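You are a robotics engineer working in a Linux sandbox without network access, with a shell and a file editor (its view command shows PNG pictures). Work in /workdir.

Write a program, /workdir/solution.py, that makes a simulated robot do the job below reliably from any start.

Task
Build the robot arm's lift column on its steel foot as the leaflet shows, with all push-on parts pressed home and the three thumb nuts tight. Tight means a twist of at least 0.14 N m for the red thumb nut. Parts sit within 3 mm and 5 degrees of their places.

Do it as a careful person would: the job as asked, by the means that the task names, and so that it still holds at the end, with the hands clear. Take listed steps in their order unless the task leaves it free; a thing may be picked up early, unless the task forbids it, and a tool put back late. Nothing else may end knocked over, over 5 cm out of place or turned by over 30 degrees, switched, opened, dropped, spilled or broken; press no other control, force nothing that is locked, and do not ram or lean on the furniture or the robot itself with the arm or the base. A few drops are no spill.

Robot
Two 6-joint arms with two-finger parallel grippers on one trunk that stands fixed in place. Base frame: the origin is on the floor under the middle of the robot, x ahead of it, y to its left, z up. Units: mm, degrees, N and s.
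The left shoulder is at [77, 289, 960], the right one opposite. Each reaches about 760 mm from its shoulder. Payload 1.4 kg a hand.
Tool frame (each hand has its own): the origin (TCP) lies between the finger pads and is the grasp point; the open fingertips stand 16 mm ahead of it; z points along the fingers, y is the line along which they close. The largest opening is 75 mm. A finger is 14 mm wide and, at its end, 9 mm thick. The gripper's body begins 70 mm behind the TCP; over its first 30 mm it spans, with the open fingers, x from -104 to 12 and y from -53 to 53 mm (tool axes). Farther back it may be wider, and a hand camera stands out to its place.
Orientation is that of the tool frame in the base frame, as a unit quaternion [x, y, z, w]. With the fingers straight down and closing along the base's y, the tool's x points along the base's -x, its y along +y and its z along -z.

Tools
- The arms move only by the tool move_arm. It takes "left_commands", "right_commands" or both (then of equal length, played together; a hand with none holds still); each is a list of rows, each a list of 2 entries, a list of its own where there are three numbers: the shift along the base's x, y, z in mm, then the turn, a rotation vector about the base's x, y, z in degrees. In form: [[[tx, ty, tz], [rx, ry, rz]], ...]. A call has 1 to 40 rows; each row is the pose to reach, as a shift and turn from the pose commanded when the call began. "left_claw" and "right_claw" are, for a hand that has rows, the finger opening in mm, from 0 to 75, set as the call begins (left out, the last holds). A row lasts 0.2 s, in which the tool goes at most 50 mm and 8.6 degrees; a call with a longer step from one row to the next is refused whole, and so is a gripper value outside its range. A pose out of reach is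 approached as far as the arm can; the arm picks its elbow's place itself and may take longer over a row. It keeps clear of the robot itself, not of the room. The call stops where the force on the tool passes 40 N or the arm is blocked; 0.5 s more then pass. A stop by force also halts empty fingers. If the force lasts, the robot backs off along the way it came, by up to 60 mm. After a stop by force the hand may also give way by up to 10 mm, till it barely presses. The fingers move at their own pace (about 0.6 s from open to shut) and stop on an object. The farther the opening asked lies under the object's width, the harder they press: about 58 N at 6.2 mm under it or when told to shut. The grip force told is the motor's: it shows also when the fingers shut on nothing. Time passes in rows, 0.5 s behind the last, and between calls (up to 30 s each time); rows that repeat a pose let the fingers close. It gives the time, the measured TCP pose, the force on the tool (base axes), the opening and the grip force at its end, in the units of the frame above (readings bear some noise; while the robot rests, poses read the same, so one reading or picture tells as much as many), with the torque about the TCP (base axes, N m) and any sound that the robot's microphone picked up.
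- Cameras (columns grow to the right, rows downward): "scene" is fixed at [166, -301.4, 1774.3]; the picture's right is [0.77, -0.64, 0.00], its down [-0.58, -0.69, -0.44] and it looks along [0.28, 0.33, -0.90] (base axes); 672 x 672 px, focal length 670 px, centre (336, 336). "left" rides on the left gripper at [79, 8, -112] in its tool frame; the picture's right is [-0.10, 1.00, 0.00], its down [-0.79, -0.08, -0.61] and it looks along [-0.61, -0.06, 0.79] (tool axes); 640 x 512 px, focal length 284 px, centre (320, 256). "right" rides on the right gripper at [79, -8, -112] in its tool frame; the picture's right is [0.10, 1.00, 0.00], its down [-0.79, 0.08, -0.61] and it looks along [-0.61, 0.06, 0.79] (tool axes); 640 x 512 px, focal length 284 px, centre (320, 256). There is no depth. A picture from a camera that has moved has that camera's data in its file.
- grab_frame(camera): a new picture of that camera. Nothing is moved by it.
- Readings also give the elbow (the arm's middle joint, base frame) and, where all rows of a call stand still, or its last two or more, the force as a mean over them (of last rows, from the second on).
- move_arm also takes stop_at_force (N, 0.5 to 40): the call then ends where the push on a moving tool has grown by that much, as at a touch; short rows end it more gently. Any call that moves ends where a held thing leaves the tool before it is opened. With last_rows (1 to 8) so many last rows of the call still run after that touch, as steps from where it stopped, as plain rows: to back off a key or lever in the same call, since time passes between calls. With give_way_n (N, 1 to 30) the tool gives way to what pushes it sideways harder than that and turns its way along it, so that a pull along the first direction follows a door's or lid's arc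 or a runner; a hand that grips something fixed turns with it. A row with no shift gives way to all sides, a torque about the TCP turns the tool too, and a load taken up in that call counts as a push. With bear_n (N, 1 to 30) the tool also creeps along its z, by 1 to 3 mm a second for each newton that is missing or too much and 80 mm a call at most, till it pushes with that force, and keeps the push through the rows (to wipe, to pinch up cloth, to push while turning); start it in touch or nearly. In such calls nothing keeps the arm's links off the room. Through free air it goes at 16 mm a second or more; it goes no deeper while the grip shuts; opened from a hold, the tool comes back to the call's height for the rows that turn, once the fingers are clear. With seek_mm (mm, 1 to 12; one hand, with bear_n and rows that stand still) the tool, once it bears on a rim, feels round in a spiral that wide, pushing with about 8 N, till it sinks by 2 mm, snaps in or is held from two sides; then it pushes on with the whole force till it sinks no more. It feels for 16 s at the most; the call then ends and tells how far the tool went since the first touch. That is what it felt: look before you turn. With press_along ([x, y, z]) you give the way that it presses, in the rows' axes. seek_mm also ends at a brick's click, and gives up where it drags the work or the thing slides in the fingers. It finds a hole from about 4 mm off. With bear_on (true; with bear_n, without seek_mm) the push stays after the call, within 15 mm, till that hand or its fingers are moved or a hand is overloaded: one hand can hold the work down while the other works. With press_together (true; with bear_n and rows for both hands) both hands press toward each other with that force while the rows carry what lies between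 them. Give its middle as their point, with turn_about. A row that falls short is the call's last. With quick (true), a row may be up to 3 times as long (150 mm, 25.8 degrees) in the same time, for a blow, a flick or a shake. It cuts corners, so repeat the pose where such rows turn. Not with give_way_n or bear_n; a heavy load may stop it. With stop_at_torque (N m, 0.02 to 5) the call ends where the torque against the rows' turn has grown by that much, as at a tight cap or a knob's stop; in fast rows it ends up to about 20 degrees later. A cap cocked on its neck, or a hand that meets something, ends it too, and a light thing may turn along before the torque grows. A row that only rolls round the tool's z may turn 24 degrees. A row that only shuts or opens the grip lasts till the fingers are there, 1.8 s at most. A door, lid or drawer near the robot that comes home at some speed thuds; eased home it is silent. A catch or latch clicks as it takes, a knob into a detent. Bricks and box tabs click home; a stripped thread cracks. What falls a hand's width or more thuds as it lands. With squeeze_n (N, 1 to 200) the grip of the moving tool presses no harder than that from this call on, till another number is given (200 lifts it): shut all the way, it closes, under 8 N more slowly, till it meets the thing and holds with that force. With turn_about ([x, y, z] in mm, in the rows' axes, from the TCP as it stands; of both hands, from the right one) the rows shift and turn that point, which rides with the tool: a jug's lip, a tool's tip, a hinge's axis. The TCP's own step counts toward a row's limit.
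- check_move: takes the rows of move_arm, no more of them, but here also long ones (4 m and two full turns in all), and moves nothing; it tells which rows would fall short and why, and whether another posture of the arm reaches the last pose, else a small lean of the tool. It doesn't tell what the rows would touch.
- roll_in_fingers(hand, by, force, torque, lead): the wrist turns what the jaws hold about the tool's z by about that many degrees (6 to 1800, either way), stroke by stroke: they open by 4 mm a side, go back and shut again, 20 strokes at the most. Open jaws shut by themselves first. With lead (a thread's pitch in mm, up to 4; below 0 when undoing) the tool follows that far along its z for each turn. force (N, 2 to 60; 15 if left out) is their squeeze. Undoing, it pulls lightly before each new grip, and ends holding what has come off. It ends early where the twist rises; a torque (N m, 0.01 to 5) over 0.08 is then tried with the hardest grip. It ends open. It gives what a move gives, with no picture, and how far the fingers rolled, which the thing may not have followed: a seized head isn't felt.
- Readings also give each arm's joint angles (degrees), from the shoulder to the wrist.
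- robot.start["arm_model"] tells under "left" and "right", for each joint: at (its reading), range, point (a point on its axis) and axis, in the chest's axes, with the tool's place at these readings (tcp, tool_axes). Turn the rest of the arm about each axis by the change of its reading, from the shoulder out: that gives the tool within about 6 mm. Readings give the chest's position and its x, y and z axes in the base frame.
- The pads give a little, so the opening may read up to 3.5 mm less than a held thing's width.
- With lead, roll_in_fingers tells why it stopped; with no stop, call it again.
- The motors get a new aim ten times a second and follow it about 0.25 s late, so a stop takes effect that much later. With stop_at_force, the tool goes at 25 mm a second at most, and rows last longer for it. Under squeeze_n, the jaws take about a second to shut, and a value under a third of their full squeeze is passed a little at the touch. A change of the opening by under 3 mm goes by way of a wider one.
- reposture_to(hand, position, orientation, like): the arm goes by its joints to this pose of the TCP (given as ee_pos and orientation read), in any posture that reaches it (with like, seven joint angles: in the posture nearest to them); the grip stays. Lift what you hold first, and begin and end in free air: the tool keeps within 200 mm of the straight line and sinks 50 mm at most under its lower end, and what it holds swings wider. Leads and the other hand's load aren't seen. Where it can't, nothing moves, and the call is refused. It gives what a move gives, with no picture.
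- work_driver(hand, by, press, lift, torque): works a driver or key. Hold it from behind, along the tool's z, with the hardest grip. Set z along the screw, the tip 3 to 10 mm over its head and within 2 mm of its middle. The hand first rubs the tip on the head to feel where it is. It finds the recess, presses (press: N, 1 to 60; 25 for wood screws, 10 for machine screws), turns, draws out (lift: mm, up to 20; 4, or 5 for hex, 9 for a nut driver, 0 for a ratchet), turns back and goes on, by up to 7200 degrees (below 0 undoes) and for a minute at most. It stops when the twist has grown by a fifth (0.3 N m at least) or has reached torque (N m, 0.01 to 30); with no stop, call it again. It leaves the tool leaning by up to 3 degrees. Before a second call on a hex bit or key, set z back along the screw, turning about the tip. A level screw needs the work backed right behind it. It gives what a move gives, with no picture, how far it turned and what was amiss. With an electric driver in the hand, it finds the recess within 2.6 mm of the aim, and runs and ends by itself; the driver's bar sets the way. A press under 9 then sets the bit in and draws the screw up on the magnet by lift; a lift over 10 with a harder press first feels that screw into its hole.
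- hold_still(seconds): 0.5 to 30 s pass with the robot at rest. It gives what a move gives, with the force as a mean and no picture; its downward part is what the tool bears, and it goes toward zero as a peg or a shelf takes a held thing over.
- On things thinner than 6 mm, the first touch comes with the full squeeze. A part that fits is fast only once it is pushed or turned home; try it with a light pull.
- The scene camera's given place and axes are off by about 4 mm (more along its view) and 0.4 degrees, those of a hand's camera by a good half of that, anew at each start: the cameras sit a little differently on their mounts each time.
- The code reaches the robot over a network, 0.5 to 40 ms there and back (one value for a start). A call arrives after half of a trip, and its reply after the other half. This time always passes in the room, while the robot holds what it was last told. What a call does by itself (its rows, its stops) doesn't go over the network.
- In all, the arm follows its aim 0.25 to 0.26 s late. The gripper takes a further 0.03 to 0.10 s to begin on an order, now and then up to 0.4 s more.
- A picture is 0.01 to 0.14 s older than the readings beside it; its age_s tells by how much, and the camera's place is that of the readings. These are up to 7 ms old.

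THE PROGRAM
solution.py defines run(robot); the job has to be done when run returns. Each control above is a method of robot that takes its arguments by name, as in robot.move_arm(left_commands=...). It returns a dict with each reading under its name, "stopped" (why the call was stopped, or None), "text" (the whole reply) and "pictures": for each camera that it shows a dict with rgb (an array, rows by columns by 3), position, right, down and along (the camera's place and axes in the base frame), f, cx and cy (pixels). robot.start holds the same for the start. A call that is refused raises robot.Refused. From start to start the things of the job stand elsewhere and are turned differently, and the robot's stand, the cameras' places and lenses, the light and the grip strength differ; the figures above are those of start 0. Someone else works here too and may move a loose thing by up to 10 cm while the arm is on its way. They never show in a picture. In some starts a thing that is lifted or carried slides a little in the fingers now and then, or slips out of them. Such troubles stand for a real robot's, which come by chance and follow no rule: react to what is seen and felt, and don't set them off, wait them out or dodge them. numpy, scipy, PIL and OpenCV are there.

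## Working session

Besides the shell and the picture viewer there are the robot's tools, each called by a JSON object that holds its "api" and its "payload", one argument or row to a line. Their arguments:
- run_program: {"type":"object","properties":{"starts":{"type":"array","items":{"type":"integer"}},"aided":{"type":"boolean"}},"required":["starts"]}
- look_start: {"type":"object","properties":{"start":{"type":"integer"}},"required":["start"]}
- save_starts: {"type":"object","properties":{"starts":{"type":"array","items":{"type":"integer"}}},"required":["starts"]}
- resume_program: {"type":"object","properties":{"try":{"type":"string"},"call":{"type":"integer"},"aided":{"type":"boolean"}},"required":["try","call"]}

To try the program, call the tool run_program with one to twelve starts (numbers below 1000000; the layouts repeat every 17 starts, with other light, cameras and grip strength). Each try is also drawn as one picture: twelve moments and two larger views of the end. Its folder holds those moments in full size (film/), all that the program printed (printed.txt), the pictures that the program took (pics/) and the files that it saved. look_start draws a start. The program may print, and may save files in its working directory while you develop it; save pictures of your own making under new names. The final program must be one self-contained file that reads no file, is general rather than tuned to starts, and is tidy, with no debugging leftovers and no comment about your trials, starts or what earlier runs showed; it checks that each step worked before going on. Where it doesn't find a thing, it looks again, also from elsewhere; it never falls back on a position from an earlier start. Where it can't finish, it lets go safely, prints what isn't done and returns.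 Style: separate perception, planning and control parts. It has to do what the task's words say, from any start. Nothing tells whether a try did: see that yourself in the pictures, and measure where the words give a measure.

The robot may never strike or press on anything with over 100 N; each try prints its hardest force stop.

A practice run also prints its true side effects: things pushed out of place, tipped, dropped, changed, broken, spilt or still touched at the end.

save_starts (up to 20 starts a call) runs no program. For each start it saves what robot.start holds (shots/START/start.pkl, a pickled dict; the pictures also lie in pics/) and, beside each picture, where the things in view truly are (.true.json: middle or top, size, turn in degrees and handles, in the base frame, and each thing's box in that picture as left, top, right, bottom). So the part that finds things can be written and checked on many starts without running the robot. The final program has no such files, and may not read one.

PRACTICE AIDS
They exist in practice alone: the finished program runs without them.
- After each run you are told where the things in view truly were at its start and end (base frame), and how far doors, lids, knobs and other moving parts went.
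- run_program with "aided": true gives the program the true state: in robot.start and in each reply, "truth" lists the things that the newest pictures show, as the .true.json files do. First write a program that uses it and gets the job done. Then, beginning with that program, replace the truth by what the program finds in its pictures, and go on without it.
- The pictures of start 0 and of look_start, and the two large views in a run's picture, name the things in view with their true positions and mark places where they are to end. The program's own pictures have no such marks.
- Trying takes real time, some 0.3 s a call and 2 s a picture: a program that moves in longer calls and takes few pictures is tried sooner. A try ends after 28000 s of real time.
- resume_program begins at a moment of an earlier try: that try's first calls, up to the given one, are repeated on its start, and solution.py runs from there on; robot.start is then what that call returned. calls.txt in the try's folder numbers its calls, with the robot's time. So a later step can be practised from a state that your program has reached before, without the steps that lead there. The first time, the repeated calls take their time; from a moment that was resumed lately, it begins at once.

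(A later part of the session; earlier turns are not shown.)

```bash
cd /workdir/src; cat 40_view.py 43_find.py
```

```text
# ======================================================================================
# Perception: pictures, and fitting shapes to their edges
# ======================================================================================

# Ranges of hue (degrees), saturation and brightness.
COLOURS = {"red": (-15, 17, 0.27, 1, 0.09, 1), "orange": (17, 36, 0.5, 1, 0.3, 1), "brass": (32, 56, 0.45, 1, 0.25, 1),
           "yellow": (38, 70, 0.32, 1, 0.42, 1), "blue": (198, 234, 0.38, 1, 0.15, 1), "purple": (245, 300, 0.28, 1, 0.2, 1),
           "black": (-30, 330, 0, 0.27, 0, 0.33), "grey": (-30, 330, 0, 0.19, 0.24, 1), "white": (-30, 330, 0, 0.2, 0.66, 1),
           "green": (100, 180, 0.17, 1, 0.08, 1)}


class View:
    """A picture with the pose of its camera. blockers are (shape, pose, growth) of what hides things."""

    def __init__(self, picture, camera, blockers=()):
        self.rgb, self.focal = picture["rgb"], picture["f"]
        self.centre = np.array([picture["cx"], picture["cy"]]) - 0.5
        self.camera, self.blockers = camera, list(blockers)
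        self.sightings = []

    def set_tool(self, tool):
        """Places a hand camera's view by the pose of its tool."""
        self.tool, self.camera = tool, tool @ self.arm.mount()
        self.blockers[:1] = [(hand_shape(self.opening), tool, 1.2)]

    @property
    @lru_cache(6)
    def smooth(self):
        return cv2.GaussianBlur(self.rgb.astype(np.float32), (0, 0), 0.6)

    @cached_property
    def edge_maps(self):
        """How clearly each pixel lies on an edge, for each of 8 directions of its normal."""
        gx, gy = cv2.Sobel(self.smooth, -1, 1, 0), cv2.Sobel(self.smooth, -1, 0, 1)
        scale = (self.smooth.mean(2) + 60) * 0.8
        slopes = [np.linalg.norm(gx * np.cos(a) + gy * np.sin(a), axis=2) / scale for a in np.arange(8) * np.pi / 8]
        return np.array([cv2.GaussianBlur(np.clip(slopes[k] - slopes[k - 4], 0, 1) * 255, (0, 0), 1.0)
                         for k in range(8)]).astype(np.uint8)

    @cached_property
    def colours(self):
        """For each colour, how far each pixel has it."""
        hsv = cv2.cvtColor(self.smooth / 255, cv2.COLOR_RGB2HSV)
        hsv[..., 0] = (hsv[..., 0] + 30) % 360 - 30
        hsv[hsv[..., 2] < 0.09, 1] = 0
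        shares = {name: cv2.GaussianBlur(cv2.inRange(hsv, limits[::2], tuple(np.add(limits[1::2], 1e-3))), (3, 3), 0.7)
                  for name, limits in COLOURS.items()}
        return shares | {f"not {name}": 255 - shares[name] for name in ("green", "red")}

    @cached_property
    def clear(self):
        """255 where the hand itself isn't in the picture."""
        mask = np.full(self.rgb.shape[:2], 255, np.uint8)
        for hull in finger_hulls(self.opening) + [PALM]:
            cv2.fillConvexPoly(mask, cv2.convexHull(self.project(hull, self.tool).astype(np.int32)), 0)
        return cv2.erode(mask, np.ones((9, 9)))

    def fade(self):
        """Frees the memory of the picture; the sightings stay."""
        for name in ("rgb", "edge_maps", "colours", "clear"):
            self.__dict__.pop(name, None)

    def coarseness(self, T):
        """About how many mm a pixel covers of something that lies at T."""
        sight = self.camera[:3, 3] - T[:3, 3]
        distance = np.linalg.norm(sight)
        return distance / self.focal / np.sqrt(max(sight[2] / distance, 0.05))

    def project(self, points, T=np.eye(4)):
        seen = apply(inv(self.camera) @ T, points)
        return seen[..., :2] / seen[..., 2:].clip(1) * self.focal + self.centre

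    def inside(self, pixels):
        return ((pixels > 3) & (pixels < np.array(self.rgb.shape[1::-1]) - 4)).all(-1)

    def lookup(self, image, pixels, *channel):
        u, v = np.moveaxis(np.round(pixels).astype(int), -1, 0)
        return image[(*channel, v.clip(0, self.rgb.shape[0] - 1), u.clip(0, self.rgb.shape[1] - 1))]

    def shows(self, points, others=()):
        """Which of these base-frame points are in the picture and hidden by nothing."""
        eye = self.camera[:3, 3]
        seen = self.inside(self.project(points)) & ((points - eye) @ self.camera[:3, 2] > 20)
        rays = points - eye
        lengths = np.linalg.norm(rays, axis=1)
        for shape, T, grow in [*self.blockers, *others]:
            middle, radius = shape.ball
            middle = T[:3, :3] @ middle + T[:3, 3] - eye
            along = np.minimum(rays @ middle / lengths, lengths)
            near = seen & (middle @ middle - 2 * along * (rays @ middle) / lengths + along ** 2 < radius ** 2)
            if near.any():
                seen[near] = ~shape.hides((eye - T[:3, 3]) @ T[:3, :3], (points[near] - T[:3, 3]) @ T[:3, :3], grow)
        return seen

    def outline(self, bodies, T, others=()):
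        """The visible edges of bodies, given as (shape, pose in T): their points in T's frame,
        their pixels and their normals in the picture."""
        points, tangents = [], []
        for shape, local in bodies:
            p, t = shape.edges(apply(inv(T @ local), [self.camera[:3, 3]])[0])
            points.append(apply(local, p))
            tangents.append(t @ local[:3, :3].T)
        points, tangents = np.vstack(points), np.vstack(tangents)
        seen = self.shows(apply(T, points), [(shape, T @ local, -0.12) for shape, local in bodies] + list(others))
        pixels = self.project(points[seen], T)
        along = self.project(points[seen] + 0.1 * tangents[seen], T) - pixels
        along /= np.linalg.norm(along, axis=1)[:, None] + 1e-12
        return points[seen], pixels, along[:, ::-1] * [1, -1]

    def edges_near(self, pixels, normals, reach):
        """For each pixel, how far along its normal the likeliest edge lies, and how clear that is."""
        if not len(pixels):
            return np.zeros(0), np.zeros(0)
        steps = np.arange(-reach - 1, reach + 1.01, 0.5)
        places = pixels[:, None] + steps[:, None] * normals[:, None]
        along = normals[:, None, ::-1] * [1, -1]
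        colours = sum(cv2.remap(self.smooth, (places + k * along).astype(np.float32), None, cv2.INTER_LINEAR,
                                borderMode=cv2.BORDER_REPLICATE) for k in (-1, 0, 1)) / 3
        slope = 100 * np.linalg.norm(colours[:, 2:] - colours[:, :-2], axis=2) / (colours[:, 1:-1].mean(2) + 60)
        peak = (slope[:, 1:-1] >= slope[:, :-2]) & (slope[:, 1:-1] > slope[:, 2:])
        merit = peak * np.sqrt(slope[:, 1:-1]) * np.exp(-0.5 * (steps[2:-2] / (0.7 * reach)) ** 2)
        best, rows = merit.argmax(1), np.arange(len(pixels))
        before, at, after = (slope[rows, best + k] for k in range(3))
        offset = steps[best + 2] + 0.25 * (before - after) / np.minimum(before - 2 * at + after, -1e-6)
        clearness = (merit.max(1) > 0) * np.clip((at - 2.2) / 7, 0, 1)
        return np.where(clearness > 0, offset, 0), clearness

    def leverage(self, T, points, normals):
        """Pixels that each edge point moves along its normal for each nudge of T."""
        local = inv(self.camera) @ T
        seen = apply(local, points)
        pull = self.focal / seen[:, 2:] * np.c_[normals, -(normals * seen[:, :2]).sum(1) / seen[:, 2]]
        pull = pull @ local[:3, :3]
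        return np.c_[pull, np.radians(np.cross(points, pull))]


# quality: the share of the expected edges that were found; information: inverse covariance of a nudge.
Fit = namedtuple("Fit", "pose quality edges information")
EDGE_NOISE = 0.8


def alone(shape):
    return [(shape, np.eye(4))]


def fit(views, bodies, start, spread, prior=None, others=(), reaches=(4, 3, 3, 2, 2, 1.5), pivot=np.eye(4), near=1e4):
    """The pose near start at which the edges of bodies best match the views, given that it lies
    within about spread (a nudge at pivot) of prior. Edges within near of the pivot count most."""
    T, prior = start @ pivot, (start if prior is None else prior) @ pivot
    bodies = [(shape, inv(pivot) @ local) for shape, local in bodies]
    stiffness = np.diag(1 / np.asarray(spread, float) ** 2)
    for reach in reaches:
        rows = []
        for view in views:
            points, pixels, normals = view.outline(bodies, T, others)
            rows.append(np.c_[view.leverage(T, points, normals), *view.edges_near(pixels, normals, reach),
                              1 + (points ** 2).sum(1) / near ** 2])
        rows = np.vstack(rows)
        J, (offset, clearness, remoteness) = rows[:, :6], rows[:, 6:].T
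        step, drift = np.zeros(6), gap(T, prior)
        for _ in range(4):
            weight = clearness / (1 + ((offset - J @ step) / (0.3 * reach)) ** 2) / EDGE_NOISE ** 2 / remoteness
            information = J.T @ (weight[:, None] * J)
            step = np.linalg.solve(information + stiffness, J.T @ (weight * offset) + stiffness @ drift)
        T = nudge(T, step)
    found = (clearness * (abs(offset - J @ step) < 0.8)).sum()
    return Fit(T @ inv(pivot), found / max(len(rows), 20), len(rows), information)


def edge_scores(view, bodies, T, guesses, others=(), most=250):
    """How well the outline that bodies have at T matches the picture at each of the guessed poses."""
    points, _, normals = view.outline(bodies, T, others)
    if len(points) < 8:
        return np.zeros(len(guesses))
    thin = slice(None, None, len(points) // most + 1)
    channel = np.round(np.arctan2(normals[thin, 1], normals[thin, 0]) * 8 / np.pi).astype(int) % 8
    return view.lookup(view.edge_maps, view.project(points[thin], guesses), channel).mean(1) / 255


def camera_pose(picture):
    U, _, V = np.linalg.svd(np.stack([picture["right"], picture["down"], picture["along"]], 1))
    return pose(picture["position"], U @ V)


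def swing_search(view, bodies, T, angle, others=()):
    """T swung about the camera, by up to angle, to where its outline matches best."""
    steps = np.arange(-angle, angle + 0.01, 0.4)
    guesses = view.camera @ pose(R=turn(grid(steps, steps, steps[len(steps) // 2 % 3::3]))) @ inv(view.camera) @ T
    return guesses[edge_scores(view, bodies, T, guesses, others, 150).argmax()]


def fit_mount(picture, mount, opening):
    """The true pose of a hand's camera in the tool frame, from the outline of the open fingers."""
    view, hand = View(picture, np.eye(4)), hand_shape(opening)
    points = apply(inv(mount), hand.points)
    outline = Shape(hulls=[PALM - [0, 0, 1000]])
    outline.points, outline.tangents = points, hand.tangents @ mount[:3, :3]
    result = fit([view], alone(outline), np.eye(4), [1.5, 1.5, 3, 0.15, 0.15, 0.15], reaches=(9, 8, 6, 4, 4, 3, 2, 1.5))
    return mount @ inv(result.pose), result.quality
# ======================================================================================
# Perception: finding things, and calibrating the arms by them
# ======================================================================================

@dataclass(eq=False)
class Thing:
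    """Something that lies on the table. For a round one, the yaw of its pose means nothing."""
    kind: Kind
    pose: np.ndarray
    quality: float = 1
    relays: int = 0
    seen: list = field(default_factory=list)


SURE, LIKELY = 0.76, 0.45
LEANING = 7.5


def colour_scores(view, kind, T, guesses, others=(), halo=0.6):
    """How far the picture has a kind's colours on it and not round it, at each of the guessed poses."""
    def shares(colour, spots):
        spots = spots[view.shows(apply(T, spots), [(kind.shape, T, -1.0), *others])]
        return view.lookup(view.colours[colour], view.project(spots, guesses)) / 255

    on = [share.mean(1) for share in map(shares, kind.spots, kind.spots.values()) if share.size] or [np.zeros(len(guesses))]
    around = shares(next(iter(kind.spots)), kind.halo)
    return (np.mean(on, 0) + np.min(on, 0)) / 2 * (1 - halo * around.sum(1) / max(around.shape[1], 4))


def search(view, kind, T, shifts, yaws=(0,), others=()):
    """Of the poses made from T by these base-frame shifts and own yaws, the likeliest, with its score."""
    best = (-1, T)
    for yaw in yaws:
        turned = T @ hinge(2, yaw)
        guesses = pose(shifts) @ turned
        scores = (edge_scores(view, alone(kind.shape), turned, guesses, others, 120)
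                  + 0.6 * colour_scores(view, kind, turned, guesses, others))
        best = max(best, (scores.max(), guesses[scores.argmax()]), key=lambda pair: pair[0])
    return best


def judged(view, kind, result, others):
    """A fit whose quality counts edges and colours alike."""
    colour = colour_scores(view, kind, result.pose, result.pose[None], others)[0]
    return result._replace(quality=np.sqrt(result.quality * colour))


def locate(view, kind, T, reach, turn_reach=0, others=()):
    """Fits a thing that lies on the table within reach of T, turned by up to turn_reach."""
    pixel = np.linalg.norm(view.camera[:3, 3] - T[:3, 3]) / view.focal
    turn_reach = min(turn_reach, 180 / kind.symmetry) if kind.symmetry else 0
    for step in (max(2.5 * pixel, kind.radius / 12), 1.2 * pixel)[int(reach < 12 * pixel and turn_reach < 20):]:
        turn_step = np.clip(2 * np.degrees(step / kind.radius), 2, 15)
        steps = np.arange(-int(reach / step), int(reach / step) + 1) * step
        yaws = np.arange(-int(turn_reach / turn_step), int(turn_reach / turn_step) + 1) * turn_step
        T = search(view, kind, T, grid(steps, steps, [0]), yaws, others)[1]
        reach, turn_reach = 1.5 * step, turn_step * bool(kind.symmetry)
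    level = upright(T, TABLE + kind.rest)
    spread = [4, 4, 0.5 + kind.lean / 8, kind.lean, kind.lean, 6 if kind.symmetry else 1e-3]
    return judged(view, kind, fit([view], alone(kind.shape), T, spread, level, others, (3, 2, 2, 1.5)), others)


def relocate(view, kind, T, reach, others):
    """Fits a thing that is known to lie at about T, in a view from close by. Such a view tells
    well in which direction the thing lies, and badly how far off."""
    across = np.linalg.svd([T[:3, 3] + [0, 0, min(kind.height / 2, 20)] - view.camera[:3, 3]])[2][1:]
    steps = np.arange(-reach, reach + 0.1, 0.75)
    T = search(view, kind, T, grid(steps, steps) @ across, (0, -3, 3, -6, 6) if kind.symmetry else (0,), others)[1]

    def match(prior, lean):
        spread = [0.5, 0.5, 0.5, lean, lean, 4 if kind.symmetry else 1e-3]
        return fit([view], alone(kind.shape), prior, spread, None, others, (3, 2, 2, 1.5))

    result = match(T, kind.lean)
    if kind.lean > LEANING > lean_of(result.pose):
        result = match(upright(result.pose), 0.3)
    return judged(view, kind, result, others)


def showing(views, kind, T, others=()):
    """The views that show most of a thing, the best first."""
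    points = apply(T, kind.shape.points[::len(kind.shape.points) // 30 + 1])
    views = [view for view in views if view.shows(points, others).mean() > 0.75]
    return sorted(views, key=lambda view: view.coarseness(T))


SWEEP_CORNER, SWEEP_SIZE, SWEEP_CELL = np.array([140, -540]), (380, 540), 2.0
SWEEP_PLACES = (SWEEP_CORNER + grid(*map(np.arange, SWEEP_SIZE)) * SWEEP_CELL).reshape(*SWEEP_SIZE, 2)


def top_down(views, colour, height):
    """A map of how far the views agree on a colour at this height above the table."""
    plane = np.array([[0, SWEEP_CELL, SWEEP_CORNER[0]], [SWEEP_CELL, 0, SWEEP_CORNER[1]], [0, 0, TABLE + height], [0, 0, 1]])
    total, cover = np.zeros((2, *SWEEP_SIZE), np.float32)
    for view in views:
        lens = np.array([[view.focal, 0, view.centre[0]], [0, view.focal, view.centre[1]], [0, 0, 1]])
        mapping, eye = lens @ inv(view.camera)[:3] @ plane, view.camera[:3, 3]
        depth = mapping[2, 0] * np.arange(SWEEP_SIZE[1]) + mapping[2, 1] * np.arange(SWEEP_SIZE[0])[:, None] + mapping[2, 2]
        has, clear = (cv2.warpPerspective(image, mapping, SWEEP_SIZE[::-1], flags=cv2.INTER_LINEAR | cv2.WARP_INVERSE_MAP)
                      for image in (view.colours[colour], view.clear))
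        weight = clear / 255 * (depth > 30) * (SWEEP_PLACES[..., 0] > shadow_edge(eye)) * (300 / depth.clip(200)) ** 3
        total += weight * has / 255
        cover += weight
    return total / (cover + 0.05)


def find_mat(views):
    """The corners (least and greatest x and y) of the work mat."""
    green = cv2.morphologyEx(np.uint8(top_down(views, "green", 0) > 0.4), cv2.MORPH_OPEN, np.ones((5, 5)))
    _, labels, stats, _ = cv2.connectedComponentsWithStats(green)
    places = SWEEP_PLACES[labels == 1 + stats[1:, cv2.CC_STAT_AREA].argmax()]
    return np.percentile(places, (0.1, 99.9), axis=0)


def find_surroundings(views, mat):
    """The leaflet that leans at the back of the mat, and the space beyond the mat, as bodies."""
    width = int(LEAFLET_WIDTH / SWEEP_CELL)
    green = top_down(views, "green", 0)
    paper, front = cv2.blur(top_down(views, "grey", 0) - green, (width, 11)), cv2.blur(green, (width, 5))
    edge = SWEEP_PLACES[np.unravel_index((np.roll(paper, -5, 0) + np.roll(front, 3, 0)).argmax(), SWEEP_SIZE)]
    rough, steps = pose([*edge, TABLE]), np.arange(-12, 13, 2)
    guesses = nudge(rough, grid(steps, steps, [0], [0], [0], steps / 3))
    start = guesses[sum(edge_scores(view, alone(PAGE), rough, guesses) for view in views).argmax()]
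    page = fit(views, alone(PAGE), start, [10, 10, 0.3, 0.05, 0.05, 3], reaches=(4, 3, 2, 2)).pose
    (_, right), (far, left) = mat
    beyond = [box(max(far, edge[0] + 110) + 15, 1200, -900, 900, 0, 900)]
    for distance, height in ((55, 50), (125, 240)):
        beyond += [box(150, 1200, -900, right - distance, 0, height), box(150, 1200, left + distance, 900, 0, height)]
    return [(LEAFLET, upright(page, TABLE)), (Shape(prisms=beyond), pose((0, 0, TABLE)))]


def colour_peaks(views, kind, count, allowed=1):
    """The places on the table where the views best agree on a patch of a kind's colours."""
    heat = 0
    for colour, spots in kind.spots.items():
        if colour != "not red":
            share = top_down(views, colour, kind.rest + spots[:, 2].max()) * np.float32(allowed)
            size = max(0.8 * np.linalg.norm(spots[:, :2], axis=1).mean(), 7) / SWEEP_CELL
            share = cv2.GaussianBlur(share, (0, 0), size)
            xx, yy, xy = (cv2.Sobel(share, -1, *order, scale=size ** 2 / 4) for order in ((2, 0), (0, 2), (1, 1)))
            heat += (-(xx + yy) / 2 - np.hypot((xx - yy) / 2, xy)) * (np.float32(allowed) > 0)
    cells = np.argwhere((heat == cv2.dilate(heat, np.ones((13, 13)))) & (heat > 0.01))
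    return [pose([*SWEEP_PLACES[tuple(cell)], TABLE + kind.rest]) for cell in cells[np.argsort(-heat[tuple(cells.T)])[:count]]]


def plug_scores(views, T, others):
    """For each quarter turn of the motor at T, how likely the views make it that its plug is there."""
    scores = []
    for turned in T @ hinge(2, np.arange(4) * 90):
        points, shares = apply(turned, MOTOR_PLUG), [(0.4, 2)]
        for view in views:
            seen = view.project(points[view.shows(points, [(MOTOR.shape, turned, -0.3), *others])])
            shares += [(share / 255, view.coarseness(T) ** -2) for share in view.lookup(view.colours["grey"], seen)]
        scores.append(np.average(np.array(shares)[:, 0], weights=np.array(shares)[:, 1]))
    return np.array(scores)


def recognise(views, kind, T, others):
    """A thing of this kind near T, as the views that show it best have it; or None."""
    thing, qualities, views = Thing(kind, T), [], showing(views, kind, T, others)
    for view in views[:4]:
        result = locate(view, kind, thing.pose, *((10, 8) if thing.seen else (8 + kind.radius / 3, 180)), others)
        if kind in (CARRIAGE, PLATE) and not thing.seen and LIKELY - 0.1 < result.quality < 0.8:
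            turned = [locate(view, kind, result.pose @ hinge(2, yaw), 12, 8, others) for yaw in (90, 180, 270)]
            result = max(result, *turned, key=lambda other: other.quality)
        qualities.append(result.quality)
        if result.quality > LIKELY:
            thing.pose = thing.pose if thing.seen else result.pose
            thing.seen.append((view, result.pose))
        if len(qualities) > 1 and (max(qualities) < LIKELY - 0.1 or sorted(qualities)[-2] > SURE):
            break
    if not thing.seen:
        return None
    thing.quality = np.mean(sorted(qualities + [LIKELY])[-2:])
    if kind is MOTOR:
        scores = plug_scores(views, thing.pose, others)
        quarter = hinge(2, 90 * scores.argmax())
        thing.pose, thing.seen = thing.pose @ quarter, [(view, T @ quarter) for view, T in thing.seen]
        thing.quality = min(thing.quality, LIKELY + 0.05 + np.ptp(np.sort(scores)[-2:]) * 0.7)
    return thing


def beside(mat, places):
    return np.linalg.norm(places - places.clip(*mat), axis=-1)


def open_ground(known, mat):
    """A map of how likely each place of the table is to hold a thing that isn't known yet."""
    free = Terrain(known, platform=PLATFORM).levels[2][cell_of(SWEEP_PLACES)] < TABLE + 3
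    return free * np.clip(1.3 - beside(mat, SWEEP_PLACES) / 60, 0.2, 1)


def detect(views, wanted, known, mat):
    """Finds things on the table, given how many of each kind are wanted and the bodies that are known."""
    others, finds = [(shape, T, 1.0) for shape, T in known + [(PLATFORM, np.eye(4))]], []
    ground, allowed = Terrain(known, platform=PLATFORM), open_ground(known, mat)
    for kind in sorted(wanted, key=lambda kind: "not green" in kind.spots):
        for thing in (thing for thing in finds if "not green" in kind.spots and thing.quality > SURE):
            allowed[np.linalg.norm(SWEEP_PLACES - thing.pose[:2, 3], axis=2) < 0.8 * thing.kind.radius + 6] = 0
        for T in colour_peaks(views, kind, wanted[kind] + (4 if len(wanted) > 3 else 9), allowed):
            if sum(thing.quality > SURE and thing.kind is kind for thing in finds) < wanted[kind] + (kind is NUT):
                thing = recognise(views, kind, T, others)
                if thing and ground.room(apply(raised(thing.pose, 9), kind.shape.surface * [0.8, 0.8, 0])[None], 0)[0] >= 0:
                    finds.append(thing)
    for bearing in [thing for thing in finds if thing.kind is BEARING and thing.quality > 0.55]:
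        finds = [thing for thing in finds if thing.kind is not NUT or np.linalg.norm(gap(thing.pose, bearing.pose)[:2]) > 10]
    finds.sort(key=lambda thing: -thing.quality)
    places = np.array([thing.pose[:2, 3] for thing in finds]).reshape(-1, 2)
    slots = [kind for kind, count in wanted.items() for _ in range(count)]
    merit, choice = np.zeros((len(slots), len(finds))), {}
    for thing, place in zip(finds, places):
        first = np.argmax(np.linalg.norm(places - place, axis=1) < max(17, 0.8 * thing.kind.radius))
        for slot in (slot for slot, kind in enumerate(slots) if kind is thing.kind and (slot, first) not in choice):
            merit[slot, first], choice[slot, first] = thing.quality - LIKELY - 0.25 * (beside(mat, place) > 30), thing
    detect.finds = finds  #dev
    return [choice[pair] for pair in zip(*linear_sum_assignment(merit.clip(0), maximize=True)) if merit[pair] > 0]


def match_foot(view, T, angle, bodies=alone(FOOT)):
    """Fits the foot, with what is built on it, in a view whose pose may be off by so many degrees."""
    start = swing_search(view, bodies, T, angle)
    return fit([view], bodies, start, [30, 30, 30, 10, 10, 10], reaches=(8, 6, 4, 4, 3, 2, 2, 1.5))


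def spot_foot(view, mat):
    """The pose in which a view shows the foot standing on the mat, or None."""
    fits = []
    for T in colour_peaks([view], STAND, 3, beside(mat, SWEEP_PLACES) == 0):
        steps = np.arange(-48, 49, 6)
        score, T = search(view, STAND, T, grid(steps, steps, [0]), np.arange(0, 180, 6))
        if score > 0.4:
            fits += [match_foot(view, T @ hinge(2, yaw), 2) for yaw in (0, 90, 180, 270)]
    for T, quality, edges, _ in sorted(fits, key=lambda result: -result.quality):
        if quality > 0.52 and edges > 400 and lean_of(T) < 12 and abs(T[2, 3] - TABLE) < 45 and beside(mat, T[:2, 3]) == 0:
            return upright(T, TABLE)
    return None


def sight(view, thing, seen):
    """Notes where a view shows a thing, for the calibration."""
    marks = np.array([(0, 0, min(0.7 * thing.kind.height, 25))])
    if thing.kind is STAND:
        marks = np.vstack([grid((-80, 0, 80), (-65, 75), [7]), on_rods(75), on_rods(180)])
    pixels = view.project(marks, seen)
    view.sightings.append((thing, marks[view.inside(pixels)], pixels[view.inside(pixels)]))


def calibrate(arms, views):
    """Fits the errors of both arms, and the places of the things, to all sightings."""
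    things = list({thing: 0 for view in views for thing, *_ in view.sightings})
    n, shifts = len(ARM_ERROR_SPREAD), pose(np.eye(3)[:2] * 0.1)
    stiffness = 1 / np.r_[ARM_ERROR_SPREAD, ARM_ERROR_SPREAD, np.tile([30, 30, 10], len(things))] ** 2
    for tolerance in (30, 5, 2, 1.5):
        normal = np.diag(stiffness)
        pull = -stiffness * np.r_[arms[0].errors, arms[1].errors, np.zeros(3 * len(things))]
        for view in (view for view in views if view.sightings):
            errors = view.arm.errors + 0.1 * np.eye(n + 1, n)
            cameras = view.arm.true_pose(view.joints, view.play, errors) @ view.arm.mount(errors)
            rows, misses, noise = [], [], []
            for thing, marks, pixels in view.sightings:
                moved = np.array([*(shifts @ thing.pose), thing.pose @ hinge(2, 0.1)])
                seen = apply(np.vstack([inv(cameras[-1]) @ moved, inv(cameras) @ thing.pose]), marks)
                seen = (seen[..., :2] / seen[..., 2:] * view.focal + view.centre).reshape(len(seen), -1)
                slopes, row = (seen[:-1] - seen[-1]).T / 0.1, np.zeros((pixels.size, len(stiffness)))
                row[:, 2 * n + 3 * things.index(thing):][:, :3] = slopes[:, :3]
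                row[:, n * arms.index(view.arm):][:, :n] = slopes[:, 3:]
                rows.append(row)
                misses.append(pixels.ravel() - seen[-1])
                noise += [0.3 * (1 + (misses[-1] ** 2).mean() / tolerance ** 2) ** 2] * pixels.size
            rows = np.vstack(rows)
            wobble = rows[:, n * arms.index(view.arm):][:, :6] * 0.08
            weighted = np.linalg.solve(np.diag(noise) + wobble @ wobble.T, rows).T
            normal += weighted @ rows
            pull += weighted @ np.concatenate(misses)
        step = np.linalg.solve(normal, pull)
        for arm, change in zip(arms, step[:2 * n].reshape(2, n)):
            arm.errors = arm.errors + change
        for thing, (x, y, yaw) in zip(things, step[2 * n:].reshape(-1, 3)):
            thing.pose = pose((x, y, 0)) @ thing.pose @ hinge(2, yaw)
    for view in views:
        view.arm.place_view(view)
```

```bash
cd /workdir/src; cat 48_bench.py 49_sight.py 50_terrain.py 55_grasps.py 58_vantage.py
```

```text
class Bench:
    """What is known of the work place: the foot, what is built on it, and what lies around."""

    def __init__(self):
        self.stand = None
        self.built = []
        self.loose = []
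        self.fixtures = []
        self.unseen = [(UNSEEN, pose((0, 0, TABLE)))]
        self.mat = None

    @property
    def foot(self):
        return self.stand.pose

    def bodies(self, without=None):
        return ([(shape, self.foot @ local) for shape, local in self.built] + self.fixtures
                + [(thing.kind.shape, thing.pose) for thing in self.loose if thing is not without])

    def blockers(self, without=None):
        return [(shape, T, 0.5) for shape, T in self.bodies(without) + alone(PLATFORM)]

    def blind_spots(self, views, coarseness):
        """Free places on the mat that none of the views shows more finely than that."""
        low, high = self.mat.clip([PLATFORM_EDGE, -np.inf], np.inf) + [[18], [-18]]
        places = grid(*(np.linspace(a, b, int((b - a) / 40) + 2) for a, b in zip(low, high)), [TABLE + 5])
        places = places[Terrain(self.bodies(), platform=PLATFORM).room(places[:, None], 0) >= 6]
        for view in views:
            fine = np.array([view.coarseness(T) < coarseness for T in pose(places)], bool)
            places = places[~(fine & view.shows(places, self.blockers()))]
        return list(pose(places - [0, 0, 5]))

    def terrain(self, without=None, points=np.zeros((0, 3))):
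        sway = [(SPINDLE_SWAY, thing.pose) for thing in self.loose if thing.kind is SPINDLE and thing is not without]
        return Terrain(self.bodies(without) + sway + self.unseen, points)

    def free_spots(self, thing):
        """Places on the mat where a thing would be clear of all else."""
        radius = thing.kind.radius
        spots = grid(*(np.arange(low + radius + 8, high - radius - 8, 24) for low, high in self.mat.T), [TABLE])
        spots = np.vstack([spots, [*thing.pose[:2, 3], TABLE]])
        disc = np.vstack([ring_points(r, 0.5, int(r) + 1) for r in np.arange(radius, 0, -8)])
        return spots[self.terrain(thing).room(spots[:, None] + disc, 0) >= 13]
def anchor(view, bench, place, others=()):
    """Corrects a view's pose by the column's edges, above all by those near a place."""
    pivot = pose(apply(inv(bench.foot), [place])[0])
    start = swing_search(view, bench.built, bench.foot, 2, others)
    result = fit([view], bench.built, start, [3, 3, 3, 0.6, 0.6, 0.6], bench.foot, others, pivot=pivot, near=70)
    if result.quality > 0.3:
        view.set_tool(bench.foot @ inv(result.pose) @ view.tool)
    anchor.quality = result.quality  #dev


def refit_foot(view, bench):
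    """Fits the column, which may have been shifted and turned a little on the table."""
    steps = np.arange(-24, 25, 3)
    guesses = nudge(bench.foot, grid(steps, steps, [0], [0], [0], steps[2:-2] / 1.5))
    start = guesses[edge_scores(view, bench.built, bench.foot, guesses, most=200).argmax()]
    fits = [fit([view], bench.built, T, [10, 10, 2, 0.5, 0.5, 4], reaches=(6, 4, 3, 2, 1.5)) for T in (bench.foot, start)]
    return fits[int(fits[1].quality > fits[0].quality + 0.05)]


def squared_up(place, planned, point):
    """A part's pose in the tool frame once the pads have centred a point of it and set it square to them."""
    R = turn(turn_vector(place[:3, :3] @ planned[:3, :3].T) * [0, 1, 0]) @ planned[:3, :3]
    return pose(apply(place, [point])[0] * [1, 0, 1] - R @ point, R)


SLIDES = np.insert(grid(np.arange(-8, 8.1), [0], np.arange(-8, 8.1), [0], np.arange(-16, 17, 4)), 5, 0, axis=1)


def fit_held(views, bench, kind, gripped, swivel):
    """The fit of a held part, given its pose in the tool frame as it was gripped, and whether it has
    slid since. The first view is the holding hand's own; a second tells how far from that the part is.
    Only of a large part do the pictures tell whether it has tipped between the pads."""
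    bodies, others, hold = alone(kind.shape), bench.blockers(), inv(gripped)
    expected, pads = views[0].tool @ gripped, hinge(2, yaw_of(hold) + 180, apply(hold, [(0, 0, 10)])[0])

    def match(start, spread):
        spread = np.array([*spread, swivel if kind.symmetry else 1e-3])
        result = fit(views[:1], bodies, start, spread, None, others, (7, 5, 4, 3, 2, 1.5), pads)
        if len(views) > 1:
            ray, steps = result.pose[:3, 3] - views[0].camera[:3, 3], np.arange(-7, 7.1, 0.5)
            guesses = pose(steps[:, None] * ray / np.linalg.norm(ray)) @ result.pose
            scores = edge_scores(views[1], bodies, result.pose, guesses, others) * (1 - steps ** 2 / 200)
            result = fit(views, bodies, guesses[scores.argmax()], spread, start, others, (3, 2, 2, 1.5), pads)
        return result

    firm = match(expected, (1.5, 0.8, 2, 0.4, 0.7))
    large = max(kind.radius, kind.height) > 33
    slides = SLIDES[large | (SLIDES[:, 4] == 0)]
    guesses = nudge(expected @ pads, slides) @ inv(pads)
    scores = sum(edge_scores(view, bodies, firm.pose, guesses, others, 150) for view in views)
    scores *= 1 - (slides ** 2 / [900, 1, 900, 1, 3000, 1]).sum(1)
    slid = match(guesses[scores.argmax()], (2, 0.8, 2, 0.4, 3 if large else 0.7))
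    log("held", firm.quality, gap(expected @ pads, firm.pose @ pads), "slid", slid.quality, gap(expected @ pads, slid.pose @ pads))  #dev
    return (slid, True) if slid.quality > firm.quality + 0.07 else (firm, False)


def height_on_column(views, bench, kind, goal):
    """How far above its goal a part is seen, and how surely."""
    others, bodies, best = bench.blockers(), alone(kind.shape), (-1, 0)
    for start in np.arange(4, kind.entry + 10, 10):
        heights = start + np.arange(-5, 5, 0.7)
        T, guesses = raised(goal, start), raised(goal, heights)
        scores = sum(edge_scores(view, bodies, T, guesses, others) + 0.6 * colour_scores(view, kind, T, guesses, others)
                     for view in views)
        best = max(best, (scores.max(), heights[scores.argmax()]))
    spread, findings = [1, 1, 2, 1, 1, 1.5 if kind.symmetry else 1e-3], []
    for height in (best[1], 0)[:1 + (best[1] > 2)]:
        result = fit(views, bodies, raised(goal, height), spread, others=others, reaches=(3, 2, 2, 1.5))
        colour = max(colour_scores(view, kind, result.pose, result.pose[None], others, 0)[0] for view in views)
        findings.append((result.pose[2, 3] - goal[2, 3], np.sqrt(result.quality * colour)))
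    log("on column", best[1], gap(goal, result.pose), result.quality, colour, result.edges, findings)  #dev
    return max(findings, key=lambda finding: finding[1])
# ======================================================================================
# Planning: free space and paths
# ======================================================================================

CELL = 2.0
MAP_CORNER, MAP_SIZE = np.array([-100, -800]), (520, 800)
MARGINS = np.array([0, 2, 4, 6, 9, 13, 18, 24])
ROOMY = 18


def cell_of(points):
    x, y = (((points[..., k] - MAP_CORNER[k]) / CELL + 0.5).astype(np.int32).clip(0, MAP_SIZE[k] - 1) for k in (0, 1))
    return x * MAP_SIZE[1] + y


class Terrain:
    """Height maps of bodies, given as (shape, pose), and of further points, grown by each of the margins."""

    def __init__(self, bodies, points=np.zeros((0, 3)), platform=PLATFORM_ZONE):
        height = np.full(MAP_SIZE, TABLE, np.float32)
        solids = [apply(T, solid) for shape, T in [(platform, np.eye(4)), *bodies] for solid in shape.pieces]
        for corners in sorted(solids, key=lambda corners: corners[:, 2].max()):
            outline = np.round((corners[:, :2] - MAP_CORNER) / CELL * 8).astype(np.int32)[:, ::-1].copy()
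            cv2.fillConvexPoly(height, cv2.convexHull(outline), max(corners[:, 2].max(), TABLE), shift=3)
        if len(points):
            tops = np.zeros(MAP_SIZE, np.float32)
            np.maximum.at(tops.ravel(), cell_of(points), points[:, 2].astype(np.float32))
            height = np.maximum(height, cv2.dilate(tops, np.ones((15, 15), np.uint8)))
        self.levels = []
        for margin in MARGINS:
            r = int(np.ceil(margin / CELL))
            near = np.hypot(*np.mgrid[-r:r + 1, -r:r + 1]) <= margin / CELL + 0.3
            self.levels.append(cv2.dilate(height, near.astype(np.uint8)).ravel())

    def room(self, points, overhead):
        """For each set of points (n, p, 3), the greatest margin that they keep (-1: they collide).
        overhead is the share of the margin that each point must also keep upward."""
        cells, z = cell_of(points), points[..., 2]
        overhead = np.broadcast_to(overhead, z.shape)
        room = np.full(len(points), MARGINS[-1])
        owner = np.broadcast_to(np.arange(len(points))[:, None], z.shape)
        for level, margin, less in zip(self.levels[::-1], MARGINS[::-1], [*MARGINS[-2::-1], -1]):
            hit = z - overhead * margin < level[cells]
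            cells, z, overhead, owner = cells[hit], z[hit], overhead[hit], owner[hit]
            room[owner] = less
        return room


def arm_room(terrain, side, q, opening, load=None, at_work=False):
    """The margin that an arm keeps at each of the postures q, with load (points, tool frame) in
    its hand. At work, the finger tips may come right down to what lies under them."""
    q = np.reshape(q, (-1, 6))
    hand = hand_points(side, round(opening))[::1 if at_work else 3]
    load = np.zeros((0, 3)) if load is None else load
    overhead = np.ones(len(hand) + len(load) + len(WRIST_POINTS) + len(FOREARM_POINTS))
    if at_work:
        overhead[:len(hand) + len(load)] = np.r_[np.clip(-hand[:, 2] / 60, 0, 0.7), np.zeros(len(load))]
    return np.concatenate([terrain.room(arm_points(side, batch, np.vstack([hand, load])), overhead)
                           for batch in np.array_split(q, len(q) // 40 + 1)])


JOINT_TRAVEL = np.array([9.0, 9, 7, 4.5, 3.5, 2.5])


def joint_line(a, b, step=14.0):
    n = int(np.linalg.norm((b - a) * JOINT_TRAVEL) / step) + 1
    return a + np.arange(1, n + 1)[:, None] / n * (b - a)


def find_path(terrain, arm, start, goal, opening, load=None):
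    """Postures that lead from start to goal through free air, or None."""
    side, ends = arm.side, np.array([start, goal])
    end_room = arm_room(terrain, side, ends, opening, load)

    def free(q):
        away = np.linalg.norm((q[:, None] - ends) * JOINT_TRAVEL, axis=2)
        needed = np.minimum((end_room * 0.6 + 0.12 * (away - 30).clip(0)).min(1), ROOMY)
        return arm_room(terrain, side, q, opening, load) >= needed

    def joined(a, b):
        way = joint_line(a, b)
        return free(way[len(way) // 2::6]).all() and free(way).all()

    if joined(start, goal):
        return joint_line(start, goal)
    chance = np.random.default_rng(0)
    trees = [[[start]], [[goal]]]
    for attempt in range(60):
        around = ends[0] + chance.uniform(0, 1, (12, 1)) ** 2 * (ends[1] - ends[0]) if attempt % 2 else \
            ends[1] + chance.uniform(0, 1, (12, 1)) ** 2 * (ends[0] - ends[1])
        places = forward(side, around + chance.normal(0, 4 + attempt / 2, (12, 6)))
        vias, slack = arm.solve(raised(places, chance.uniform(0, 200, 12)))
        vias = vias[slack > 0]
        for via in vias[free(vias)] if len(vias) else ():
            routes = []
            for tree in trees:
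                nearest = sorted(tree, key=lambda route: np.linalg.norm((route[-1] - via) * JOINT_TRAVEL))[:2]
                route = next((route + [via] for route in [tree[0], *nearest][:len(tree)] if joined(route[-1], via)), None)
                if route:
                    tree.append(route)
                    routes.append(route)
            if len(routes) == 2:
                route = routes[0] + routes[1][-2::-1]
                return np.vstack([joint_line(a, b) for a, b in zip(route, route[1:])])
    return None


# Directions (back, across, up), and the degrees by which the tool tilts for each mm.
WAYS_OUT = [(0, 0, 1, 0), (0, 0, 1, 0.12), (0, 0, 1, 0.25), (0.2, 0, 1, 0.18), (0.4, 0, 1, 0), (1, 0, 1, 0), (1, 0, 0.3, 0),
            (-0.5, 0, 1, 0), (-1, 0, 0.4, 0), (0.4, 0.5, 1, 0), (0.4, -0.5, 1, 0), (1, 0.5, 0.5, 0), (1, -0.5, 0.5, 0)]


def way_out(terrain, arm, T, opening, widest, load=None):
    """Postures on a straight line from the tool pose T out to where there is room to travel
    with the widest opening. Where the wrist needs it, the tool tilts on the way."""
    start = arm.solve(T[None])[0]
    if arm_room(terrain, arm.side, start, widest, load)[0] >= ROOMY:
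        return start
    side = np.cross([0, 0, 1], T[:3, 1])
    best = (-np.inf, start)
    for back, across, up, tilting in WAYS_OUT:
        direction = back * side + across * T[:3, 1] + [0, 0, up]
        lengths = np.arange(0, 200, 7.0)
        q, slack = arm.solve(pose(lengths[:, None] * direction / np.linalg.norm(direction)) @ T @ hinge(1, -tilting * lengths))
        q = q[:max(1, np.argmax(np.r_[slack, -1] < 0.5))]
        open_air = arm_room(terrain, arm.side, q, widest, load)
        q = q[:np.argmax(open_air.clip(None, ROOMY)) + 1]
        room = arm_room(terrain, arm.side, q, opening, load, at_work=True)
        squeezed = (np.maximum.accumulate(room) - room)[room < 9].sum() + 6 * (room[1:] < 0).sum()
        merit = min(open_air.max(), ROOMY) - 1.5 * squeezed - 0.15 * len(q) - 0.5 * (room < 6).sum()
        merit -= 500 * (open_air.max() < 0) + 4 * tilting
        if merit > best[0]:
            best = (merit, q)
        if up == 1 and merit > ROOMY - 2.5:
            break
    return best[1]
# ======================================================================================
# Planning: grasps
# ======================================================================================

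TILTS = (-30, -26, -21, -18, -15, -10, -5, 0, 8, 16, 24, 32, 39, 45, 51, 56, 60)
LIFT = 32.0
HOVER = 12.0
PICK_SPARE, RELEASE_SPARE = 18.0, 9.0
BEST_MERIT, RELAY_COST = 17.0, 5.0


# hold: the tool's pose in the part's frame; pick_turn: the turn of that frame that makes it so on
# the table; goal: the part's pose at its seat; drop: how far above that it is let go; stroke: how
# far the hand can turn it there.
Plan = namedtuple("Plan", "merit arm grip tilt hold pick_turn goal drop stroke", defaults=[None] * 6 + [0, 0])


def hold_pose(grip, heading, tilt):
    """The tool's pose in a part's frame, for a grip."""
    T = tool_at((0, 0, 0), heading, tilt)
    pad, *tips = apply(T, [(0, 0, 10), (-6.4, 0, 16), (5.6, 0, 16)])
    return pose(np.subtract(grip.point, [*pad[:2], min(tip[2] for tip in tips)])) @ T


def reach_for(part, hold):
    """The tool's pose for a hold on a part. Where that leans, it tilts with it but keeps its jaws level."""
    if lean_of(part) < LEANING:
        return upright(part) @ hold
    jaws = (part @ hold)[:3, 1]
    return pose(part[:3, 3], turn(np.degrees(np.cross(jaws, jaws * [1, 1, 0]))) @ part[:3, :3]) @ hold


def pick_opening(grip):
    return min(grip.width + PICK_SPARE, OPEN)


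def awkwardness(arm, grip, tilt, failed):
    """What speaks against a hold, given the plans that have failed."""
    alike = sum(plan.arm is arm and plan.grip is grip and abs(plan.tilt - tilt) < 12 for plan in failed)
    return grip.drawback + 0.06 * abs(tilt) + 3 * alike


def turns_of(kind):
    """The turns about its axis that leave a part looking the same."""
    return np.arange(0, 360, 360 / (kind.symmetry or 30))


def rate(terrain, arm, tools, rises, opening):
    """How good each tool pose is for working there and at these heights above it (below 0: not at all)."""
    q, slack = arm.solve(raised(tools[:, None], np.asarray(rises, float)))
    slack, merit = slack.min(1), np.full(len(tools), -99.0)
    for k in np.flatnonzero(slack > 2):
        room = arm_room(terrain, arm.side, q[k, 0], opening, at_work=True)[0]
        if room >= 2:
            room = min(room, arm_room(terrain, arm.side, q[k, 1:], opening, at_work=True).min())
        if room >= 2:
            merit[k] = 20 - 30 / min(room, 13) - 16 / min(slack[k], 16) - 0.012 * np.abs(q[k, 0, 4:]).sum()
    return merit


def holds_of(kind):
    for grip in kind.grips:
        for heading, tilt in product(grip.headings or (0,), TILTS):
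            yield grip, tilt, hold_pose(grip, heading, tilt)


def best_pick(terrain, arm, thing, grip, hold):
    """The best way to take a thing with a given hold: its merit and the turn of the thing's frame."""
    turns = turns_of(thing.kind)
    tools = thing.pose @ hinge(2, turns) @ hold
    hidden = shadow_edge((raised(tools, LIFT) @ arm.mount())[:, :3, 3]) > thing.pose[0, 3]
    merit = rate(terrain, arm, tools, (0, 15, LIFT + 8), pick_opening(grip)) * (1 - 0.3 * hidden)
    return merit.max(), turns[merit.argmax()]


def best_place(terrain, arm, kind, seat, grip, hold):
    """The best way to bring a part to its seat with a given hold: its merit, the part's pose
    there, how far above that it has to be let go, and how far it can be turned."""
    seats = seat @ hinge(2, turns_of(kind))
    top = kind.entry + HOVER + 3
    if kind.joint == "screws":
        merit = rate(terrain, arm, seats @ hold, (0, top), grip.width + RELEASE_SPARE)
        strokes = turns_of(kind)[3:14]
        merit = np.minimum.accumulate([np.roll(merit, k) for k in range(14)])[3:] - 500 / strokes[:, None]
        length, first = np.unravel_index(merit.argmax(), merit.shape)
        return merit.max(), seats[first], 0, strokes[length]
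    best = (-99, seat, 0, 0)
    for drop in kind.drops:
        rises = np.linspace(drop, top, int((top - drop) / 25) + 2)
        merit = rate(terrain, arm, seats @ hold, rises, grip.width + RELEASE_SPARE) - 0.06 * drop
        if merit.max() > best[0]:
            best = (merit.max(), seats[merit.argmax()], drop, 0)
        if merit.max() > 12:
            break
    return best


def plan_transfer(bench, arms, things, seat, failed):
    """The best plan that brings one of these like things to the seat, or to a place on the table
    from where a second plan can. Returns the plan, the thing and whether it leads to the seat."""
    kind, terrain = things[0].kind, bench.terrain()
    places = []
    for arm, (grip, tilt, hold) in product(arms, holds_of(kind)):
        merit, *place = best_place(terrain, arm, kind, seat, grip, hold)
        if merit > 0:
            places.append(Plan(merit - awkwardness(arm, grip, tilt, failed), arm, grip, tilt, hold, 0, *place))
    places.sort(key=lambda plan: -plan.merit)
    best = (Plan(-50), None, True)
    for thing in things:
        terrain = bench.terrain(without=thing)
        for plan in places:
            if plan.merit + BEST_MERIT <= best[0].merit:
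                break
            merit, pick_turn = best_pick(terrain, plan.arm, thing, plan.grip, plan.hold)
            if merit > 0 and plan.merit + merit > best[0].merit:
                best = (plan._replace(merit=plan.merit + merit, pick_turn=pick_turn), thing, True)
    for thing in things:
        if places and not kind.rest and best[0].merit < places[0].merit + BEST_MERIT - RELAY_COST * (1 + 3 * thing.relays):
            relay = plan_relay(bench, arms, thing, places, failed)
            if relay and relay.merit > best[0].merit:
                best = (relay, thing, False)
    return best


def landings(terrain, arm, spots, thing, grip, hold):
    """The best poses at these spots for a thing to be set down or taken with a hold, each with its merit."""
    lying = (pose(spots)[:, None] @ hinge(2, np.arange(0, 360, 20))).reshape(-1, 4, 4)
    way = np.linalg.norm(lying[:, :2, 3] - thing.pose[:2, 3], axis=1)
    slack = arm.solve(raised((lying @ hold)[:, None], np.array([0, LIFT + 8])))[1].min(1)
    near = [k for k in np.argsort(way - 25 * slack.clip(None, 14))[:150] if slack[k] > 6]
    merits = rate(terrain, arm, lying[near] @ hold, (0, 15, LIFT + 8), pick_opening(grip))
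    return [(lying[near[k]], merits[k]) for k in np.argsort(-merits.round(), kind="stable")[:10] if merits[k] > 8]


def plan_return(bench, arm):
    """Where an arm is to put down what it holds: where that came from, or else at a free place near by."""
    thing, hold, terrain = arm.load.thing, inv(arm.load.place), bench.terrain()
    home = upright(thing.pose, TABLE + thing.kind.rest)
    if thing.kind.rest or (lean_of(thing.pose) < LEANING and thing.pose[2, 3] < TABLE + 3
                           and rate(terrain, arm, home[None] @ hold, (0, 15, LIFT), pick_opening(arm.load.grip))[0] > 0):
        return home
    for spot, _ in landings(terrain, arm, bench.free_spots(thing), thing, arm.load.grip, hold):
        return spot
    return None


def plan_relay(bench, arms, thing, places, failed):
    """A plan that sets a thing down where one of the plans in places can take it, or None."""
    kind, terrain, spots = thing.kind, bench.terrain(without=thing), bench.free_spots(thing)
    picks = []
    for arm, (grip, tilt, hold) in product(arms, holds_of(kind)):
        merit, pick_turn = best_pick(terrain, arm, thing, grip, hold)
        if merit > 0:
            picks.append(Plan(merit - awkwardness(arm, grip, tilt, failed), arm, grip, tilt, hold, pick_turn))
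    picks.sort(key=lambda plan: -plan.merit)
    turns, best = hinge(2, turns_of(kind)), None
    for second in places[:8]:
        for spot, rating in landings(terrain, second.arm, spots, thing, second.grip, second.hold):
            for first in picks[:25]:
                bound = second.merit + min(rating, first.merit) - RELAY_COST
                if best and bound <= best.merit + 0.5:
                    break
                goals = spot @ turns
                merit = rate(terrain, first.arm, goals @ first.hold, (0, 15, LIFT + 8), pick_opening(first.grip))
                total = min(bound, second.merit + merit.max() - RELAY_COST)
                if merit.max() > 0 and (not best or total > best.merit):
                    best = first._replace(merit=total, goal=goals[merit.argmax()])
    return best
# ======================================================================================
# Planning: where to look from
# ======================================================================================

def viewpoint(arm, target, azimuth, elevation, distance, above=12, aside=0):
    """Tool poses whose camera looks at target along azimuth and elevation (downward), and has it
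    about so many degrees above and aside of the picture's middle."""
    T = tool_at((0, 0, 0), azimuth + aside, 52 - elevation + above)
    sight = (hinge(2, azimuth) @ hinge(1, elevation))[..., :3, 0]
    return pose(target - np.asarray(distance)[..., None] * sight - T[..., :3, :3] @ arm.mount()[:3, 3], T[..., :3, :3])


def bearing_from(arm, place):
    way = np.subtract(place[:2], shoulder(arm.side)[:2])
    return np.degrees(np.arctan2(way[1], way[0]))


def overlook(terrain, arm, target, nearest=170, swing=0):
    """The tool pose that gives a near and steep view of target, looking about so many degrees
    aside of the way from the shoulder; or None."""
    options = grid(np.arange(-60, 61, 20), (85, 75, 63, 52, 42, 32), nearest * 1.13 ** np.arange(9), (5, 15, 25))
    turned, elevation, distance, above = options.T
    tools = viewpoint(arm, target, bearing_from(arm, target) + swing + turned, elevation, distance, above)
    cost = distance / np.sin(np.radians(elevation)) * (1 + abs(turned) / 400 + abs(above - 25) / 100)
    q, slack = arm.solve(tools)
    in_sight = shadow_edge((tools @ arm.mount())[:, :3, 3]) < max(target[0] - 35, PLATFORM_EDGE + 3)
    order = [k for k in np.argsort(cost) if slack[k] > 5 and in_sight[k]]
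    for batch in np.array_split(order, len(order) // 20 + 1) if order else ():
        roomy = arm_room(terrain, arm.side, q[batch], OPEN) > ROOMY
        if roomy.any():
            return tools[batch[roomy.argmax()]]
    return None


def vantage(terrain, arm, kind, part, blockers, eye):
    """The tool pose from which an arm's camera best tells how far from eye a part is, or None."""
    target = apply(part, [(0, 0, min(kind.height / 2, 12))])[0]
    depth = (target - eye) / np.linalg.norm(target - eye)
    options = grid(np.arange(-160, 161, 20), (14, 28, 44, 60), (170, 210, 260, 330), (0, 20), (-24, 0, 24))
    tools = viewpoint(arm, target, *options.T)
    q, slack = arm.solve(tools)
    options, tools, q = options[slack > 5], tools[slack > 5], q[slack > 5]
    roomy = arm_room(terrain, arm.side, q, OPEN) >= ROOMY if len(q) else []
    best, tried = (0, None), set()
    for option, T in sorted(zip(options[roomy].tolist(), tools[roomy]), key=lambda pair: (pair[0][2], abs(pair[0][4]))):
        if tuple(option[:2]) not in tried:
            tried.add(tuple(option[:2]))
            view = View(arm.robot.start["pictures"][arm.name], T @ arm.mount(), [(hand_shape(OPEN), T, 3)])
            points, _, normals = view.outline(alone(kind.shape), part, blockers)
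            pull = view.leverage(part, points, normals)[:, :3] @ part[:3, :3].T @ depth
            merit = pull @ pull / (len(pull) + 60)
            if merit > best[0] and len(pull) > 12:
                best = (merit, T)
    log("vantage", best[0], len(tried))  #dev
    return best[1]
```

```bash
sleep 120; cd /workdir; cut -c1-700 tmp/d1.txt tmp/d2.txt
```

```text
S 030_start74/state0.pkl: moto Rr24 l60; swit r32; coup r-15; spin l39; stop l16 d60; stop r-21; stop l45 d30; carr l39; bear r45; bear l45; bear r60; serv r32; pini r-10; plat l16; bear l8 d3; nut l51 s132; nut r24 s108; nut r51 s96; whee l16; | calls 489 t 1189 cpu 111
S 030_start71/state0.pkl: moto Rr16 r0 m17 d6 SHAFT; swit Rr-10 r24; coup r0; spin r8; stop l8 d60; stop r-21; stop r-18 d60; carr l-18 d45; bear r32; bear r-18; bear r-15; serv r8; pini l-10; plat l16; bear r24 d3; nut r16 s120; 
```

```bash
sleep 130; cd /workdir; cut -c1-700 tmp/d1.txt tmp/d2.txt; ps aux | grep dry.py | head -3
```

```text
S 030_start74/state0.pkl: moto Rr24 l60; swit r32; coup r-15; spin l39; stop l16 d60; stop r-21; stop l45 d30; carr l39; bear r45; bear l45; bear r60; serv r32; pini r-10; plat l16; bear l8 d3; nut l51 s132; nut r24 s108; nut r51 s96; whee l16; | calls 489 t 1189 cpu 111
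S 030_start81/state0.pkl: moto Rl8 r-26; swit r32; coup r-10 v0.11; spin l8; stop l-21; stop l0 d60; stop l0 d45; carr l0 d45; bear l-18; bear r32; bear l-21; serv Rl-10 l32; pini r-15; plat l16; bear l8 d3; nut l0 s156; nut l8 s156; nut l0 s156; whee l8; | calls 449 t 1158 cpu 97
S 030_start71/state0.pkl: moto Rr16 r0 m17 d6 SHAFT; swit Rr-10 r24; coup r0; spin r8; stop l8 d60; stop r-21; stop r-18 d60; carr l-18 d45; bear r32; bear r-18; bear r-15; serv r8; pini l-10; plat l16; bear r24 d3; nut r16 s120; nut r0 s156; nut Rr-30 l0 s156; whee r16; | calls 475 t 1223 cpu 152
S 14: moto Rl39 r60; swit r32; coup r56; spin r39; stop l24 d60; stop r-21; stop l39 d45; carr l24 d45; bear r45; bear r32; bear r45; serv r39; pini r-10; plat l32; bear r32 d3; nut l39 s108; nut r24 s120; nut r45 s120; whee l45; | calls 473 t 1152 cpu 80
agent    12729  0.0  0.0   4320  2664 ?        S    19:49   0:00 grep dry.py
```

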